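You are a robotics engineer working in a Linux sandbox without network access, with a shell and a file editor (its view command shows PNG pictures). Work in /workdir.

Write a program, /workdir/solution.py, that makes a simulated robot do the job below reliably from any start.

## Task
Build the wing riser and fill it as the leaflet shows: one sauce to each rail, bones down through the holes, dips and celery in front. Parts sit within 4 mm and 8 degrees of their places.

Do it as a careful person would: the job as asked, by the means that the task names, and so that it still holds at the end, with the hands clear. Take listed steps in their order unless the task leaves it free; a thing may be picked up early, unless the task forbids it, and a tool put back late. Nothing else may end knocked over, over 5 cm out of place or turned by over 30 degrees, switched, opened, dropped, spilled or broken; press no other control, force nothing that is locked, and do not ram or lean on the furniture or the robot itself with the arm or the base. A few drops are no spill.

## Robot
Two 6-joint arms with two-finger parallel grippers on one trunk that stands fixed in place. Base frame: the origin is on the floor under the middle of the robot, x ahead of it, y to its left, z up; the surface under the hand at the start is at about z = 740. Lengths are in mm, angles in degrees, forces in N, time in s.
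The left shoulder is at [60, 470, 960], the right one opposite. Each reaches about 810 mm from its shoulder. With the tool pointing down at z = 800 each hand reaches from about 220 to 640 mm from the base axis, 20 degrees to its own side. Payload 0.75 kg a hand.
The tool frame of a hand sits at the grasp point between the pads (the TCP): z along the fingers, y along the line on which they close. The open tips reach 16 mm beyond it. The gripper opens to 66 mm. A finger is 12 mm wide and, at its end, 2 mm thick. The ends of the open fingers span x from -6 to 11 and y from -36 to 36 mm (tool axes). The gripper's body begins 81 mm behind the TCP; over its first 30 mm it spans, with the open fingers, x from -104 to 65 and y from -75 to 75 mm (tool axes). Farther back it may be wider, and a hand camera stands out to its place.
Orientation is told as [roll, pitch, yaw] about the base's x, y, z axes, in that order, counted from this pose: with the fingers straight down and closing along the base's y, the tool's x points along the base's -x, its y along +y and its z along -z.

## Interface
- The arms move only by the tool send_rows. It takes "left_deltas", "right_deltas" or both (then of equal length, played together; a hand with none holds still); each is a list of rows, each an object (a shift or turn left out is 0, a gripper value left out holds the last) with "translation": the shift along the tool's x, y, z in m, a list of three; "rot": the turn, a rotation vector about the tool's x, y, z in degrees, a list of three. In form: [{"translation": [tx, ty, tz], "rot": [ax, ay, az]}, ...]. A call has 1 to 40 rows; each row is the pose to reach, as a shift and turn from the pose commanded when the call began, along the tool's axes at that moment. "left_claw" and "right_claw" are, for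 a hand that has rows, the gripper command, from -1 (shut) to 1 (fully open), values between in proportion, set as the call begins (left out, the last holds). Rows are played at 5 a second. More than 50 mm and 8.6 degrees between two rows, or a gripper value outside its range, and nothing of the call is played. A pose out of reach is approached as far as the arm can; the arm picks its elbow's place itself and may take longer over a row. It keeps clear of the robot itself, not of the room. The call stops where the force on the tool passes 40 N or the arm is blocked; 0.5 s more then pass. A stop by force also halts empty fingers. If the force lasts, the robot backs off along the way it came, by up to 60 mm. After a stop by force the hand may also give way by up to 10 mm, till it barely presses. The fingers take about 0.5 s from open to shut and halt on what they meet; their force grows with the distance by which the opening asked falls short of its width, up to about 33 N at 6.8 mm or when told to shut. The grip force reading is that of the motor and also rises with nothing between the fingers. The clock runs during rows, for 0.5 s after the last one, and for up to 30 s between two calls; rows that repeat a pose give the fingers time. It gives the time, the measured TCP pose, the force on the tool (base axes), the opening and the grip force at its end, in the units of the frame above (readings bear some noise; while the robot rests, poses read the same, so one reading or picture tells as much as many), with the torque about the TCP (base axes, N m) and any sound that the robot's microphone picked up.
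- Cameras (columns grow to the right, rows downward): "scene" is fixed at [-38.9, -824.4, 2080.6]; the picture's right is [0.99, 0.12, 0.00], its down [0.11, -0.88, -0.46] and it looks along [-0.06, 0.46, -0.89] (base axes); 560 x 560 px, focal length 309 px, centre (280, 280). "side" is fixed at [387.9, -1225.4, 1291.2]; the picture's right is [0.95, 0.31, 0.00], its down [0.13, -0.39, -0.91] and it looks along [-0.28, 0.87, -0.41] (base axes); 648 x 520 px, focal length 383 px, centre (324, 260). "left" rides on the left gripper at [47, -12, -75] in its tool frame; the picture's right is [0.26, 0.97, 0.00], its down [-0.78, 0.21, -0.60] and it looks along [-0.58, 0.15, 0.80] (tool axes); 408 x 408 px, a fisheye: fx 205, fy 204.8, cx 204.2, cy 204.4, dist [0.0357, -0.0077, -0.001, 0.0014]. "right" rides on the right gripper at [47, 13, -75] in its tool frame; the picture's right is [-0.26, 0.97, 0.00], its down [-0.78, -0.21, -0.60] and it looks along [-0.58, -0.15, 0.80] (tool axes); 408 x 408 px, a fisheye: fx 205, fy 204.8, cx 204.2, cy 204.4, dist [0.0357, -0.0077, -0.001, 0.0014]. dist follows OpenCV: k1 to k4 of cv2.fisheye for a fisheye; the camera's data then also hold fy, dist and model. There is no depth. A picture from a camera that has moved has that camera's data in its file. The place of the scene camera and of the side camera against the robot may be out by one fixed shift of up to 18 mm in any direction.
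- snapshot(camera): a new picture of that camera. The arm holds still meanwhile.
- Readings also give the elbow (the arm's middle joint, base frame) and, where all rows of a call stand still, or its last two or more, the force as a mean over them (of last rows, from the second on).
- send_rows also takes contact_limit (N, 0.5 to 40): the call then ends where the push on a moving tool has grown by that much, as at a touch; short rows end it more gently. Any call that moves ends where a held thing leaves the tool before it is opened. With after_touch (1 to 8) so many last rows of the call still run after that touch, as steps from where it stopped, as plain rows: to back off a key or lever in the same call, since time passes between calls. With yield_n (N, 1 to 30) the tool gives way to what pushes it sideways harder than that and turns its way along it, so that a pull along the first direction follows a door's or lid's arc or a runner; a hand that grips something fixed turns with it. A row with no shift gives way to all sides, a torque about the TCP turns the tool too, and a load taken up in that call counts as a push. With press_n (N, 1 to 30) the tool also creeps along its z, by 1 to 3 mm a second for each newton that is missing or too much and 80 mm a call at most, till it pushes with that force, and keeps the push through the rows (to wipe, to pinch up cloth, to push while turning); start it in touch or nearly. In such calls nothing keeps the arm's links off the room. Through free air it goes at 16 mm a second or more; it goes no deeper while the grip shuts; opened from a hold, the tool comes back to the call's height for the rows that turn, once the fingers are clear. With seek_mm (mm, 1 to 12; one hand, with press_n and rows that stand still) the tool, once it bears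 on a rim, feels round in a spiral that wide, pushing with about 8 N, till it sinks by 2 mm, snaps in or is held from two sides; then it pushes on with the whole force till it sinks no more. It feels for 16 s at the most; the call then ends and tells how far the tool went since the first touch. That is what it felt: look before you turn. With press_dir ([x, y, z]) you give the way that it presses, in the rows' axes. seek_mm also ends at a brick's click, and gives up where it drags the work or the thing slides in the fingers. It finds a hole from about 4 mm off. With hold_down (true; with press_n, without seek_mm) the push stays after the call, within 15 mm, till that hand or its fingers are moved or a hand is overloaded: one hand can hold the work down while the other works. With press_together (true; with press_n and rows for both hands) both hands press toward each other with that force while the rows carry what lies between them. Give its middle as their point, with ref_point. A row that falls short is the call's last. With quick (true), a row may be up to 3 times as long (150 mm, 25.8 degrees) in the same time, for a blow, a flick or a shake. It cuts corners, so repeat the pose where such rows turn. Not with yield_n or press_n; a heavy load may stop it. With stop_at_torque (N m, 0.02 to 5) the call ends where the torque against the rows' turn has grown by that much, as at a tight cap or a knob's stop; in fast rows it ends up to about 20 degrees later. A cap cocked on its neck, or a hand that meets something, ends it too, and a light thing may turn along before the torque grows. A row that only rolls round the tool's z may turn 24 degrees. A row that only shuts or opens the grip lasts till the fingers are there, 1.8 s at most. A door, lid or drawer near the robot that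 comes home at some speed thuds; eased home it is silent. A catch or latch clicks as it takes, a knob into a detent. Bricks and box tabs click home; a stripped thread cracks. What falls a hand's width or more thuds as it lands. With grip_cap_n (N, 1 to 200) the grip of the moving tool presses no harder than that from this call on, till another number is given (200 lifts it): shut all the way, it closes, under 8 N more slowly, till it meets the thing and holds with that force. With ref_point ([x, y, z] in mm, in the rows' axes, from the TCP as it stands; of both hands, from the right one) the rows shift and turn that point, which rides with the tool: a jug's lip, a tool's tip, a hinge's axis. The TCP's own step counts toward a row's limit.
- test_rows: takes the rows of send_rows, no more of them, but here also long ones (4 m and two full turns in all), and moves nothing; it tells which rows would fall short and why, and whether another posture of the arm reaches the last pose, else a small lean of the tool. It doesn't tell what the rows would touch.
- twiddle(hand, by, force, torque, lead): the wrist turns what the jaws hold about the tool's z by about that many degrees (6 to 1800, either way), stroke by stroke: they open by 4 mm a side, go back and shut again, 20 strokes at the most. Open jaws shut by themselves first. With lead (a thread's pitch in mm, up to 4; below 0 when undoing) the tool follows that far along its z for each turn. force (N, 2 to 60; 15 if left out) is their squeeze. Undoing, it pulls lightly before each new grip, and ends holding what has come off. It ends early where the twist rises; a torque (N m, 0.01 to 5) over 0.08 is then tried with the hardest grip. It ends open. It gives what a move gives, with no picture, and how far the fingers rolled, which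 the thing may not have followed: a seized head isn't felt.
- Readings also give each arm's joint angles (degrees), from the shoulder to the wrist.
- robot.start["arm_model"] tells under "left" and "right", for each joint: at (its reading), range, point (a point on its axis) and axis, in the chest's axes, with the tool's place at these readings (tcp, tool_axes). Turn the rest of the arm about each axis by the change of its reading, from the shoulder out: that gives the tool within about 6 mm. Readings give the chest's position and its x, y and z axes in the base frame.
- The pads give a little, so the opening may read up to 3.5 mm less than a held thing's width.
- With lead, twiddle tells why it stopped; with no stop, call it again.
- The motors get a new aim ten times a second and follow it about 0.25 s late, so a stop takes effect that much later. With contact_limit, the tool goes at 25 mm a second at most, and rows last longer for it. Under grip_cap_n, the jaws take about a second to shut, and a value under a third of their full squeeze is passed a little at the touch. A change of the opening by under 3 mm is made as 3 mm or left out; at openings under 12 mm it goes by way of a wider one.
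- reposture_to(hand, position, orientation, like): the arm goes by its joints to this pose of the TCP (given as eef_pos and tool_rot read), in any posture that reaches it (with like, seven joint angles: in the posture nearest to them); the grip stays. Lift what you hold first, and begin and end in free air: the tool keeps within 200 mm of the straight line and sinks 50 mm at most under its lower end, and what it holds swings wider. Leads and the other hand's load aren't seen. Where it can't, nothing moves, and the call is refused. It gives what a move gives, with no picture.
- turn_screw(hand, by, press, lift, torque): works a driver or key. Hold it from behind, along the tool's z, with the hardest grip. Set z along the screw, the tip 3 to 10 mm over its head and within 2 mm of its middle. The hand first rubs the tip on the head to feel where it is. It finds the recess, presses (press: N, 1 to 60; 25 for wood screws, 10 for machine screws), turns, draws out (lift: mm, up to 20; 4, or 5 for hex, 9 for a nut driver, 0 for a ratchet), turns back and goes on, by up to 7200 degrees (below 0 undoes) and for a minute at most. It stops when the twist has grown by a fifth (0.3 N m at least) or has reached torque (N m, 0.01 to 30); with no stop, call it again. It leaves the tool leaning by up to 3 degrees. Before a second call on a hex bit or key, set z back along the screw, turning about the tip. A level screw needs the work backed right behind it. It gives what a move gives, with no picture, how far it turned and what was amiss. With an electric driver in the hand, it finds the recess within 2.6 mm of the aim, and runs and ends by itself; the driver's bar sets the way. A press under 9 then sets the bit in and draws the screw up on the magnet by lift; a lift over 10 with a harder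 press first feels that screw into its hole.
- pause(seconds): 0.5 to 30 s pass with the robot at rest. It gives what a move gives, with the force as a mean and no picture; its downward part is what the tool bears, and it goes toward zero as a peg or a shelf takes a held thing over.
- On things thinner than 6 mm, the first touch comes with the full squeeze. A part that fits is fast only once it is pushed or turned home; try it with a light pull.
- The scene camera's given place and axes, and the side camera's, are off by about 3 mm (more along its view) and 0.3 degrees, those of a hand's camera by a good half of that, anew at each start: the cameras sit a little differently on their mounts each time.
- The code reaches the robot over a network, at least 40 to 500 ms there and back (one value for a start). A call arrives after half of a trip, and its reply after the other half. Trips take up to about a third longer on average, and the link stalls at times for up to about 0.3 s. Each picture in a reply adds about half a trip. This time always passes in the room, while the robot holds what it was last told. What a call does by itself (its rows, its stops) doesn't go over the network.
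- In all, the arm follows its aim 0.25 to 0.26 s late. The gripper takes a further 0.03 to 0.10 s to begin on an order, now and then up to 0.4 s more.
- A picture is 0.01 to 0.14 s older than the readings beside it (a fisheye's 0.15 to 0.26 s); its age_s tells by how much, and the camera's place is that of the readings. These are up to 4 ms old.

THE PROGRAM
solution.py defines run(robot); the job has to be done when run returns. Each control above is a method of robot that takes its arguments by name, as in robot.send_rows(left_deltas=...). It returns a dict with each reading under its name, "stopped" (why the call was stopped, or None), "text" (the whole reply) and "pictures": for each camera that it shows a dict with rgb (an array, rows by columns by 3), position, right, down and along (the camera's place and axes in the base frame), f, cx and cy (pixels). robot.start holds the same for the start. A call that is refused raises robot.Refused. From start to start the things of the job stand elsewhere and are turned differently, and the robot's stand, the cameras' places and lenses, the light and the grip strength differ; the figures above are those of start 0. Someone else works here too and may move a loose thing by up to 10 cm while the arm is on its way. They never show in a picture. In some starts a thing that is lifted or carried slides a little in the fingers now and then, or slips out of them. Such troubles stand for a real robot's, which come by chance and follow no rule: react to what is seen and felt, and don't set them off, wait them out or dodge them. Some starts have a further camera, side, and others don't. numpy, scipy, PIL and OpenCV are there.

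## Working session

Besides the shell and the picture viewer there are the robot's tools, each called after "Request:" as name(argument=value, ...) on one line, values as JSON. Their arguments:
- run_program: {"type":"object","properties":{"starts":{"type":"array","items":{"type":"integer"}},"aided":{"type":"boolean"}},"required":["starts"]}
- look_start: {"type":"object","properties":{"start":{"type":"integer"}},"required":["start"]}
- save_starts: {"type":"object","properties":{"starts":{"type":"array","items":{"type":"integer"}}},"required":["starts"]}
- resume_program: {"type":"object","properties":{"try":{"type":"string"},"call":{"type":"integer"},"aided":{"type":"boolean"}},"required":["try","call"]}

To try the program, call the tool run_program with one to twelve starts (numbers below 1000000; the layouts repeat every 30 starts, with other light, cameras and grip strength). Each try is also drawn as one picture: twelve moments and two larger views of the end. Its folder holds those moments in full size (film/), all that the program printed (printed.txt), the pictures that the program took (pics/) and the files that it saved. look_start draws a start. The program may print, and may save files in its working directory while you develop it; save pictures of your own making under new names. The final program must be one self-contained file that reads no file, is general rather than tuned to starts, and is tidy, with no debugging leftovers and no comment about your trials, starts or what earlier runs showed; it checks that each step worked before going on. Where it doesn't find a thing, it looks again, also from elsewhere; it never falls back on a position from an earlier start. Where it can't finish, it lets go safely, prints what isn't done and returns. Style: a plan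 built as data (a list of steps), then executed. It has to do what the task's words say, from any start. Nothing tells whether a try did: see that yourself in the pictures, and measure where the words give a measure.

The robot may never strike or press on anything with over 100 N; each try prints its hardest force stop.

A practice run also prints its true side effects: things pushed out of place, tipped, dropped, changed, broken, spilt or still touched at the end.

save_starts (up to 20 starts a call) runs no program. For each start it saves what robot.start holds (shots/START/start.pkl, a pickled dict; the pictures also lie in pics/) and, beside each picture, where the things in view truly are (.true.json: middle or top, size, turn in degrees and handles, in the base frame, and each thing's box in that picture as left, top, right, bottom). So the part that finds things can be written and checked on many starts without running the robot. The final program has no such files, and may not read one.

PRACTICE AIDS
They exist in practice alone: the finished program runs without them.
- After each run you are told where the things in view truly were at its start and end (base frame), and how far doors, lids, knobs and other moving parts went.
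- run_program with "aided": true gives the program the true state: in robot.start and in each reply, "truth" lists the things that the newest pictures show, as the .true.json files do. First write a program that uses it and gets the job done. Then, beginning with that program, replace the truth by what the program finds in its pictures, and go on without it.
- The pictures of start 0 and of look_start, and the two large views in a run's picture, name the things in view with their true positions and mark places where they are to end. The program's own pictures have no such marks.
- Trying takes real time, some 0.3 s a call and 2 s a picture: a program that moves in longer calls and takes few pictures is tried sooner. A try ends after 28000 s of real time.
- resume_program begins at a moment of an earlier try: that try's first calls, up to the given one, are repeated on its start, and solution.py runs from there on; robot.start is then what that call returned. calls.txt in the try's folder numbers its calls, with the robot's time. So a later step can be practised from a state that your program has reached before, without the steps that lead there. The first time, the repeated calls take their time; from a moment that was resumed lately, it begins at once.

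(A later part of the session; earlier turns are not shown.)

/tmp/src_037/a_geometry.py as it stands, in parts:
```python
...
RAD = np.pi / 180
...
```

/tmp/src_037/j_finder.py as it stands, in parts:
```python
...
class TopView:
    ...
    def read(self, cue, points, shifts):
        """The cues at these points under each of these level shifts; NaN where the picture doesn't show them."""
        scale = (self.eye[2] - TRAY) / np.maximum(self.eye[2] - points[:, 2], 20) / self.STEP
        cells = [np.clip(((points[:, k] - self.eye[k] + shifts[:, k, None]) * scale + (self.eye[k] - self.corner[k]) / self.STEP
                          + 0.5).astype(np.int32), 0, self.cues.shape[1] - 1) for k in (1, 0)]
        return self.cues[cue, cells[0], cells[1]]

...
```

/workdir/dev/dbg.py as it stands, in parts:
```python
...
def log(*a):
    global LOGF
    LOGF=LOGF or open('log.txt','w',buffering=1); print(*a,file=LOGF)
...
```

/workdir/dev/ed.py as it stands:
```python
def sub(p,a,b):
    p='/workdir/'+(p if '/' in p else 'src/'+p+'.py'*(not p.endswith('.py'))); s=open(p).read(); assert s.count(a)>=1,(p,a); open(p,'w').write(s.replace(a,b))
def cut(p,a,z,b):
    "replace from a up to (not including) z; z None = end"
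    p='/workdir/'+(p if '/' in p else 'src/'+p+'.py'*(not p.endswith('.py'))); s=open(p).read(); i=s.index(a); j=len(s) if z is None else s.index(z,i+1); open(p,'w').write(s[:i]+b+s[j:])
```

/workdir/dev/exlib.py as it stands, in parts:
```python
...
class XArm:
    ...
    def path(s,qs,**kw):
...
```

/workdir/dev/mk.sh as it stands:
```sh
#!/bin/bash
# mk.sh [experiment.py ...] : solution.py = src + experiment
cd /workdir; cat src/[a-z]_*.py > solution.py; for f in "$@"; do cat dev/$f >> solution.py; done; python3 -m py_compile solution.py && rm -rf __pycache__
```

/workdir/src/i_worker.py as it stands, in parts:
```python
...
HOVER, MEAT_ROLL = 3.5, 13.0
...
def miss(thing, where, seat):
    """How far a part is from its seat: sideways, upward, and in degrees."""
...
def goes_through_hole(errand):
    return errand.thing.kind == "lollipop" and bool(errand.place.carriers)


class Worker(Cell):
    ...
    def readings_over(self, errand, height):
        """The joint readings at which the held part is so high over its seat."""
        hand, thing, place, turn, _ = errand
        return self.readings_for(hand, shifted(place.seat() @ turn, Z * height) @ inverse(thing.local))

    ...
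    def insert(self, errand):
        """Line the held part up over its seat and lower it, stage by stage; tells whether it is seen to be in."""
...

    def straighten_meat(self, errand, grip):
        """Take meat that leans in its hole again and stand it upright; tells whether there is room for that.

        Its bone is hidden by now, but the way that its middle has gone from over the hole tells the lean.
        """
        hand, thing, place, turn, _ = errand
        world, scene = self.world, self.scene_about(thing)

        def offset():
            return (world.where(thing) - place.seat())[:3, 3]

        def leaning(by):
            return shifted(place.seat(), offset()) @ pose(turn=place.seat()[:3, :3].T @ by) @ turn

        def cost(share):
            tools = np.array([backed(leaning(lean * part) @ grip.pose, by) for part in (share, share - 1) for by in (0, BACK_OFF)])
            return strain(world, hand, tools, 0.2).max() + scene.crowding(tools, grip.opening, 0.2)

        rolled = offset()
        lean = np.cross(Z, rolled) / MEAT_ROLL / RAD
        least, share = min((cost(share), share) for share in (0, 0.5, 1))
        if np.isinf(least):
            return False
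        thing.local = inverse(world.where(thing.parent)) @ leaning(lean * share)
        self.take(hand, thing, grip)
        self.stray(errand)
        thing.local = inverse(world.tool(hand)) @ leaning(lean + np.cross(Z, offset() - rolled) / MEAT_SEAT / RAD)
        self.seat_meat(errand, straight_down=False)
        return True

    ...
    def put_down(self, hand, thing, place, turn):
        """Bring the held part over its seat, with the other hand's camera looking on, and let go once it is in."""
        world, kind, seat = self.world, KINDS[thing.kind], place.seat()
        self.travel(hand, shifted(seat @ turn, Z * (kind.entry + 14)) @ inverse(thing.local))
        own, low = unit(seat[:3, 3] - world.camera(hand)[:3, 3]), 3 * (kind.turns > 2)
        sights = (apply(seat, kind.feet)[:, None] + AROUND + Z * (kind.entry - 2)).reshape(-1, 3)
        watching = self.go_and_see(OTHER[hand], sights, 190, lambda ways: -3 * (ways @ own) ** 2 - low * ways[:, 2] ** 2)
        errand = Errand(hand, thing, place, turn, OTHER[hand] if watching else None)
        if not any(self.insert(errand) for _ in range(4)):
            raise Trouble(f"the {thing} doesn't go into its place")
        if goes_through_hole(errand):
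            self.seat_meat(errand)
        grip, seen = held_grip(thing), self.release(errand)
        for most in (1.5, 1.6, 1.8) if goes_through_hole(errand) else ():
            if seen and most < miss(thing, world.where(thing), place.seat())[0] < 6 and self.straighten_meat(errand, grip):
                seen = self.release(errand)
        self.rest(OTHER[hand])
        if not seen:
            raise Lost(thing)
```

```bash
cd /workdir; grep -n -B16 -A3 "true 14" runs/038_start303/log.txt; cat /tmp/lh.py; cat dev/dv.py; uptime
```

```text
237-  c945 p402 t1198 pick r cost 0.0 lean 13 at [-5.7  0.   1.9] w34.6
238-    c955 p405 t1211 took w32.8 f5.7 local [ 0.   0.3  0.  -0.4 -0.  -1.8]
239-  #30 c958 p406 t1213 put r cost 0.0 tilt 0
240-    c969 p410 t1235 over w off [ 2.4  1.4 53.5] rot [ 0.3 -0.8 -0.3] w32.8 F[-0. -0.  1.]
241-    c972 p412 t1238 over w off [ 0.7 -1.5 47.1] rot [-0.6  0.6 -0.6] w32.8 F[-3. -4.  2.]
242-    c975 p414 t1242 over w off [ 1.2  1.1 52.7] rot [ 0.4 -0.3  0. ] w32.8 F[ 1. -0.  1.]
243-    c978 p416 t1246 over w off [-1.2 -0.5 45.8] rot [-0.2  0.4 -0.3] w32.8 F[-2. -3.  2.]
244-    c981 p418 t1250 over w off [ 0.5 -0.3 50.2] rot [-0.1 -0.5  0.2] w32.8 F[-1. -1.  1.]
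245-    c984 p420 t1252 DOWN w off [-0.  -2.  38.9] rot [-0.   0.2 -0.2] w32.8 F[-2. -2.  2.]
246-    c987 p422 t1254 DOWN w off [ 1.2 -1.3 27.9] rot [-0.2 -0.1 -0.5] w32.8 F[-2. -2.  2.]
247-    c990 p424 t1257 DOWN w off [ 1.2  0.9 17.5] rot [0.2 0.6 0.2] w32.8 F[-1. -2.  1.]
248-    c993 p426 t1260 DOWN w off [ 0.  -3.3  4.9] rot [-0.3  0.4 -1. ] w32.8 F[-2. -4.  2.]
249-    seat meat, true 2
250-    c996 p428 t1262 DOWN w off [0.8 1.4 7.1] rot [0.6 0.2 0.1] w32.8 F[ 1.  1. -0.]
251-    c999 p430 t1264 DOWN w off [ 2.  -3.9  3.4] rot [ 0.2 -0.3 -0.7] w32.8 F[1. 1. 1.]
252-    c1004 p432 t1269 released off [-1.2 -0.   0.3] rot [-6.7 -6.   0.3] w52.8 F[ 4.  5. -3.]
253:      true 14
254-    c1006 p432 t1275 free off [-1.2 -0.   0.3] rot [-6.7 -6.   0.3] w52.8 F[ 1.  4. -4.]
255-#31 c1006 p432 t1275 cpu160 STEP 18 lollipop red
256-  c1006 p432 t1275 pick r cost 3.7 lean 36 at [-5.1  0.9 -3. ] w34.6
import pickle,sys,re,numpy as np
np.set_printoptions(precision=1,suppress=True,linewidth=200)
run,a,b=sys.argv[1],int(sys.argv[2]),int(sys.argv[3])
D=pickle.load(open('/workdir/runs/%s/dump.pkl'%run,'rb')); tl=lambda d:(d['truth']['things'] if isinstance(d['truth'],dict) else d['truth'])
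for l in open('/workdir/runs/%s/log.txt'%run):
    m=re.search(r' p(\d+) ',l)
    if m and a<=int(m.group(1))<=b:
        p=int(m.group(1)); d=D[p-2]; tool=d['camera']@np.linalg.inv(d['mount']); T=tl(d)+tl(D[p-1]); x=''
        if 'off' in l:
            t=min((t for t in T if 'lolli' in t['name']),key=lambda t:np.linalg.norm(t['centre']-tool[:3,3]-(45*tool[:3,2] if 'free' in l else 0)+[0,0,22]))
            r=min((t_ for t_ in T if 'rail' in t_['name']),key=lambda r:abs(r['centre'][0]-t['centre'][0])); x='| %s %s rail %s %s y%s'%(t['centre'],t['tilt'],r['centre'],r['yaw'],tool[:3,1])
        print(re.sub(' +',' ',l.strip())[:110],x.replace('.0',''))
# dv.py RUN idx... : overlays from dump.pkl ; no idx: list
from load import *
import functools
@functools.lru_cache(None)
def shp(k,c): return board_shape() if k=='board' else KINDS[k].shape(*([c] if c else []))
def pic_of(d):
    f,c,dist=d['lens']; return Picture(dict(rgb=cv2.imdecode(d['jpg'],1),f=f[0],fy=f[1],cx=c[0],cy=c[1],dist=dist),d['grey'],d['mount'],d['width'])
def getrun(r): return pickle.load(open(sorted(glob.glob(f'/workdir/runs/{r}/dump.pkl'))[-1],'rb'))
def line(i,d): return '%d c%d %s '%(i,d['call'],d['hand'][0])+' '.join('%s%s(%d %.2f %.2f %.0f)'%('' if r[2] else '!',r[1].replace(' lollipop','L').replace(' ',''),*r[3:7]) for r in d['res'])
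if __name__=='__main__':
    D=getrun(sys.argv[1]); a=sys.argv[2:]
    if a and ':' in a[0]:
        lo,hi=a[0].split(':')
        for i in range(len(D))[int(lo or 0):int(hi or 9999)]: print(line(i,D[i]))
    else:
        ims=[]; s=1.25 if len(a)>2 else 2
        for i in map(int,a):
            d=D[i]; print(line(i,d)); p=pic_of(d); im=overlay(p,[(shp(k,c),M) for k,c,M in d['things']],s)[::-1,::-1].copy(); cv2.putText(im,str(i),(3,14),0,.5,(255,255,0),1); ims.append(im)
        save(tile(ims,min(3,len(ims))))
 16:42:09 up 15:02,  0 users,  load average: 0.16, 0.31, 0.45
```

```bash
cd /workdir; cat > /tmp/lr.py <<'EOF'
import sys,glob,re,numpy as np
np.set_printoptions(precision=1,suppress=True,linewidth=200)
rows=[]
for r in sorted(sum((glob.glob('/workdir/runs/%s*'%a) for a in sys.argv[1:]),[])):
    L=open(r+'/log.txt').read().split('\n')
    for l,n in zip(L,L[1:]):
        if 'released' in l:
            v=[np.array(x.split(),float) for x in re.findall(r'\[([^\]]*)\]',l)]
            rows.append((int(n.split()[-1]),np.hypot(*v[0][:2]),np.hypot(*v[1][:2]),r[-3:],l.split()[1]))
for t in sorted(rows): print('%d off %.1f rot %.1f %s %s'%t,end=' | ')
EOF
python3 /tmp/lr.py 038; cd dev; python3 dv.py 038_start303 430 431
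```

```text
0 off 0.9 rot 1.3 303 p402 | 1 off 0.1 rot 1.9 301 p441 | 1 off 0.4 rot 0.6 303 p193 | 1 off 0.6 rot 0.8 303 p462 | 1 off 0.9 rot 0.9 301 p305 | 1 off 1.3 rot 0.4 301 p225 | 1 off 1.3 rot 0.9 301 p327 | 1 off 3.8 rot 1.2 302 p166 | 2 off 0.3 rot 2.3 226 p371 | 2 off 0.3 rot 0.7 226 p259 | 2 off 0.5 rot 0.3 303 p494 | 2 off 0.6 rot 1.5 301 p465 | 2 off 0.6 rot 0.8 302 p252 | 2 off 0.8 rot 0.2 303 p303 | 2 off 0.8 rot 0.8 301 p260 | 2 off 0.9 rot 1.2 301 p359 | 2 off 0.9 rot 0.6 301 p160 | 2 off 0.9 rot 1.3 302 p211 | 2 off 1.3 rot 0.7 226 p399 | 3 off 0.2 rot 2.3 226 p199 | 3 off 0.5 rot 1.1 302 p291 | 3 off 0.7 rot 2.7 302 p319 | 3 off 0.7 rot 3.2 302 p365 | 3 off 0.9 rot 1.2 303 p376 | 3 off 0.9 rot 1.5 226 p154 | 3 off 1.0 rot 0.9 303 p340 | 3 off 1.1 rot 1.7 302 p341 | 3 off 1.2 rot 3.6 302 p138 | 3 off 1.3 rot 2.8 302 p183 | 4 off 0.4 rot 2.1 226 p289 | 4 off 0.5 rot 1.6 303 p264 | 4 off 1.2 rot 1.8 226 p343 | 4 off 1.2 rot 0.8 226 p235 | 4 off 1.9 rot 0.4 301 p210 | 5 off 0.9 rot 2.4 226 p321 | 6 off 1.2 rot 3.1 301 p188 | 6 off 1.3 rot 6.6 302 p401 | 10 off 2.3 rot 3.3 301 p424 | 11 off 1.7 rot 5.7 301 p389 | 11 off 2.1 rot 1.4 302 p276 | 11 off 2.3 rot 2.1 302 p233 | 11 off 2.4 rot 0.7 303 p288 | 11 off 2.6 rot 1.5 303 p180 | 11 off 2.8 rot 1.5 303 p325 | 12 off 2.5 rot 1.6 301 p247 | 12 off 3.0 rot 5.2 301 p290 | 12 off 3.2 rot 0.4 226 p186 | 12 off 3.4 rot 1.1 303 p235 | 14 off 1.2 rot 9.0 303 p432 | 430 c1003 r board(17 0.82 0.92 1) rail(67 0.85 0.98 0) redL(61 0.92 0.88 1) rail(76 0.87 0.92 1) rail(40 0.68 0.76 1) side(26 0.92 0.96 1) side(38 0.92 0.99 1) brownL(26 0.85 0.93 1)
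431 c1004 l board(164 0.80 0.97 0) rail(61 0.90 0.99 1) redL(27 0.81 0.85 13) side(36 0.94 1.00 1) rail(27 0.67 0.92 0) rail(41 0.83 0.99 0) yellowL(33 1.00 1.00 0) brownL(35 0.97 0.97 0)
```

View /tmp/v.png

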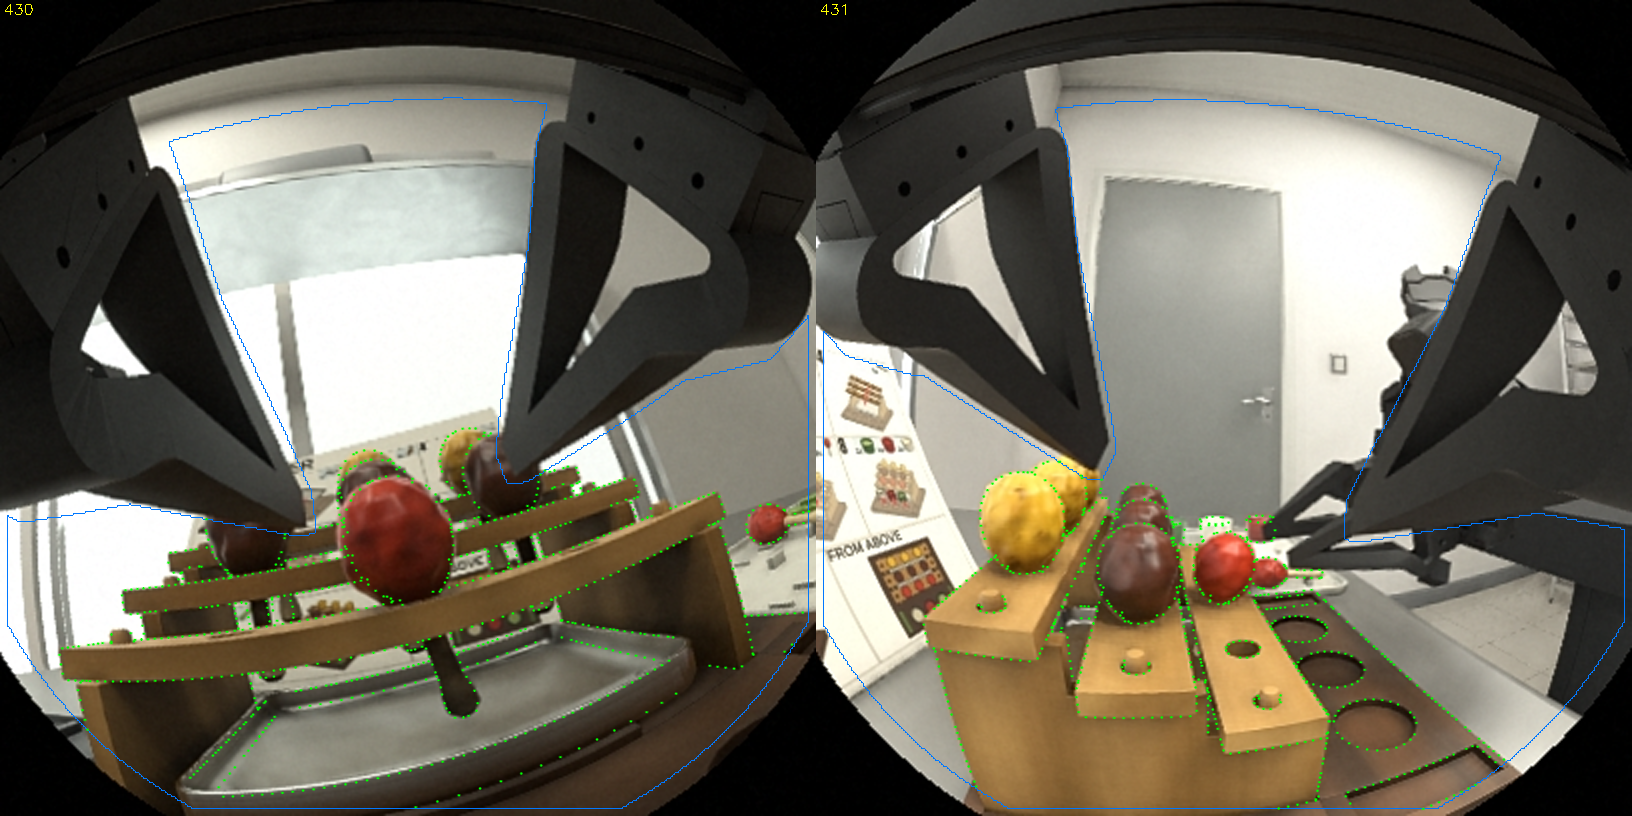

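```bash
cd /workdir; cat > /tmp/e3.py <<'EOF'
import sys; sys.path.insert(0,'/workdir/dev')
from ed import *
cut('i_worker','    def straighten_meat','        hand, thing, place, turn, _ = errand\n        world, scene','''    def meat_lean(self, errand):
        """How meat leans in its hole, as a rotation vector: its bone shows it, or else the way that its middle has gone."""
        where, seat = self.world.where(errand.thing), errand.place.seat()
        return max(np.cross(Z, where[:3, 2]), np.cross(Z, (where - seat)[:3, 3]) / MEAT_ROLL, key=np.linalg.norm) / RAD

    def straighten_meat(self, errand, grip):
        """Take meat that leans in its hole again and stand it upright; tells whether there is room for that."""
''')
sub('i_worker','''        rolled = offset()
        lean = np.cross(Z, rolled) / MEAT_ROLL / RAD
''','''        rolled, lean = offset(), self.meat_lean(errand)
''')
sub('i_worker','''        for most in (1.5, 1.6, 1.8) if goes_through_hole(errand) else ():
            if seen and most < miss(thing, world.where(thing), place.seat())[0] < 6 and self.straighten_meat(errand, grip):
''','''        for most in (6.3, 6.8, 7.5) if goes_through_hole(errand) else ():
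            if seen and most < np.linalg.norm(self.meat_lean(errand)) < 25 and self.straighten_meat(errand, grip):
''')
EOF
python3 /tmp/e3.py; dev/mk.sh dbg.py
```

```text
(no output)
```

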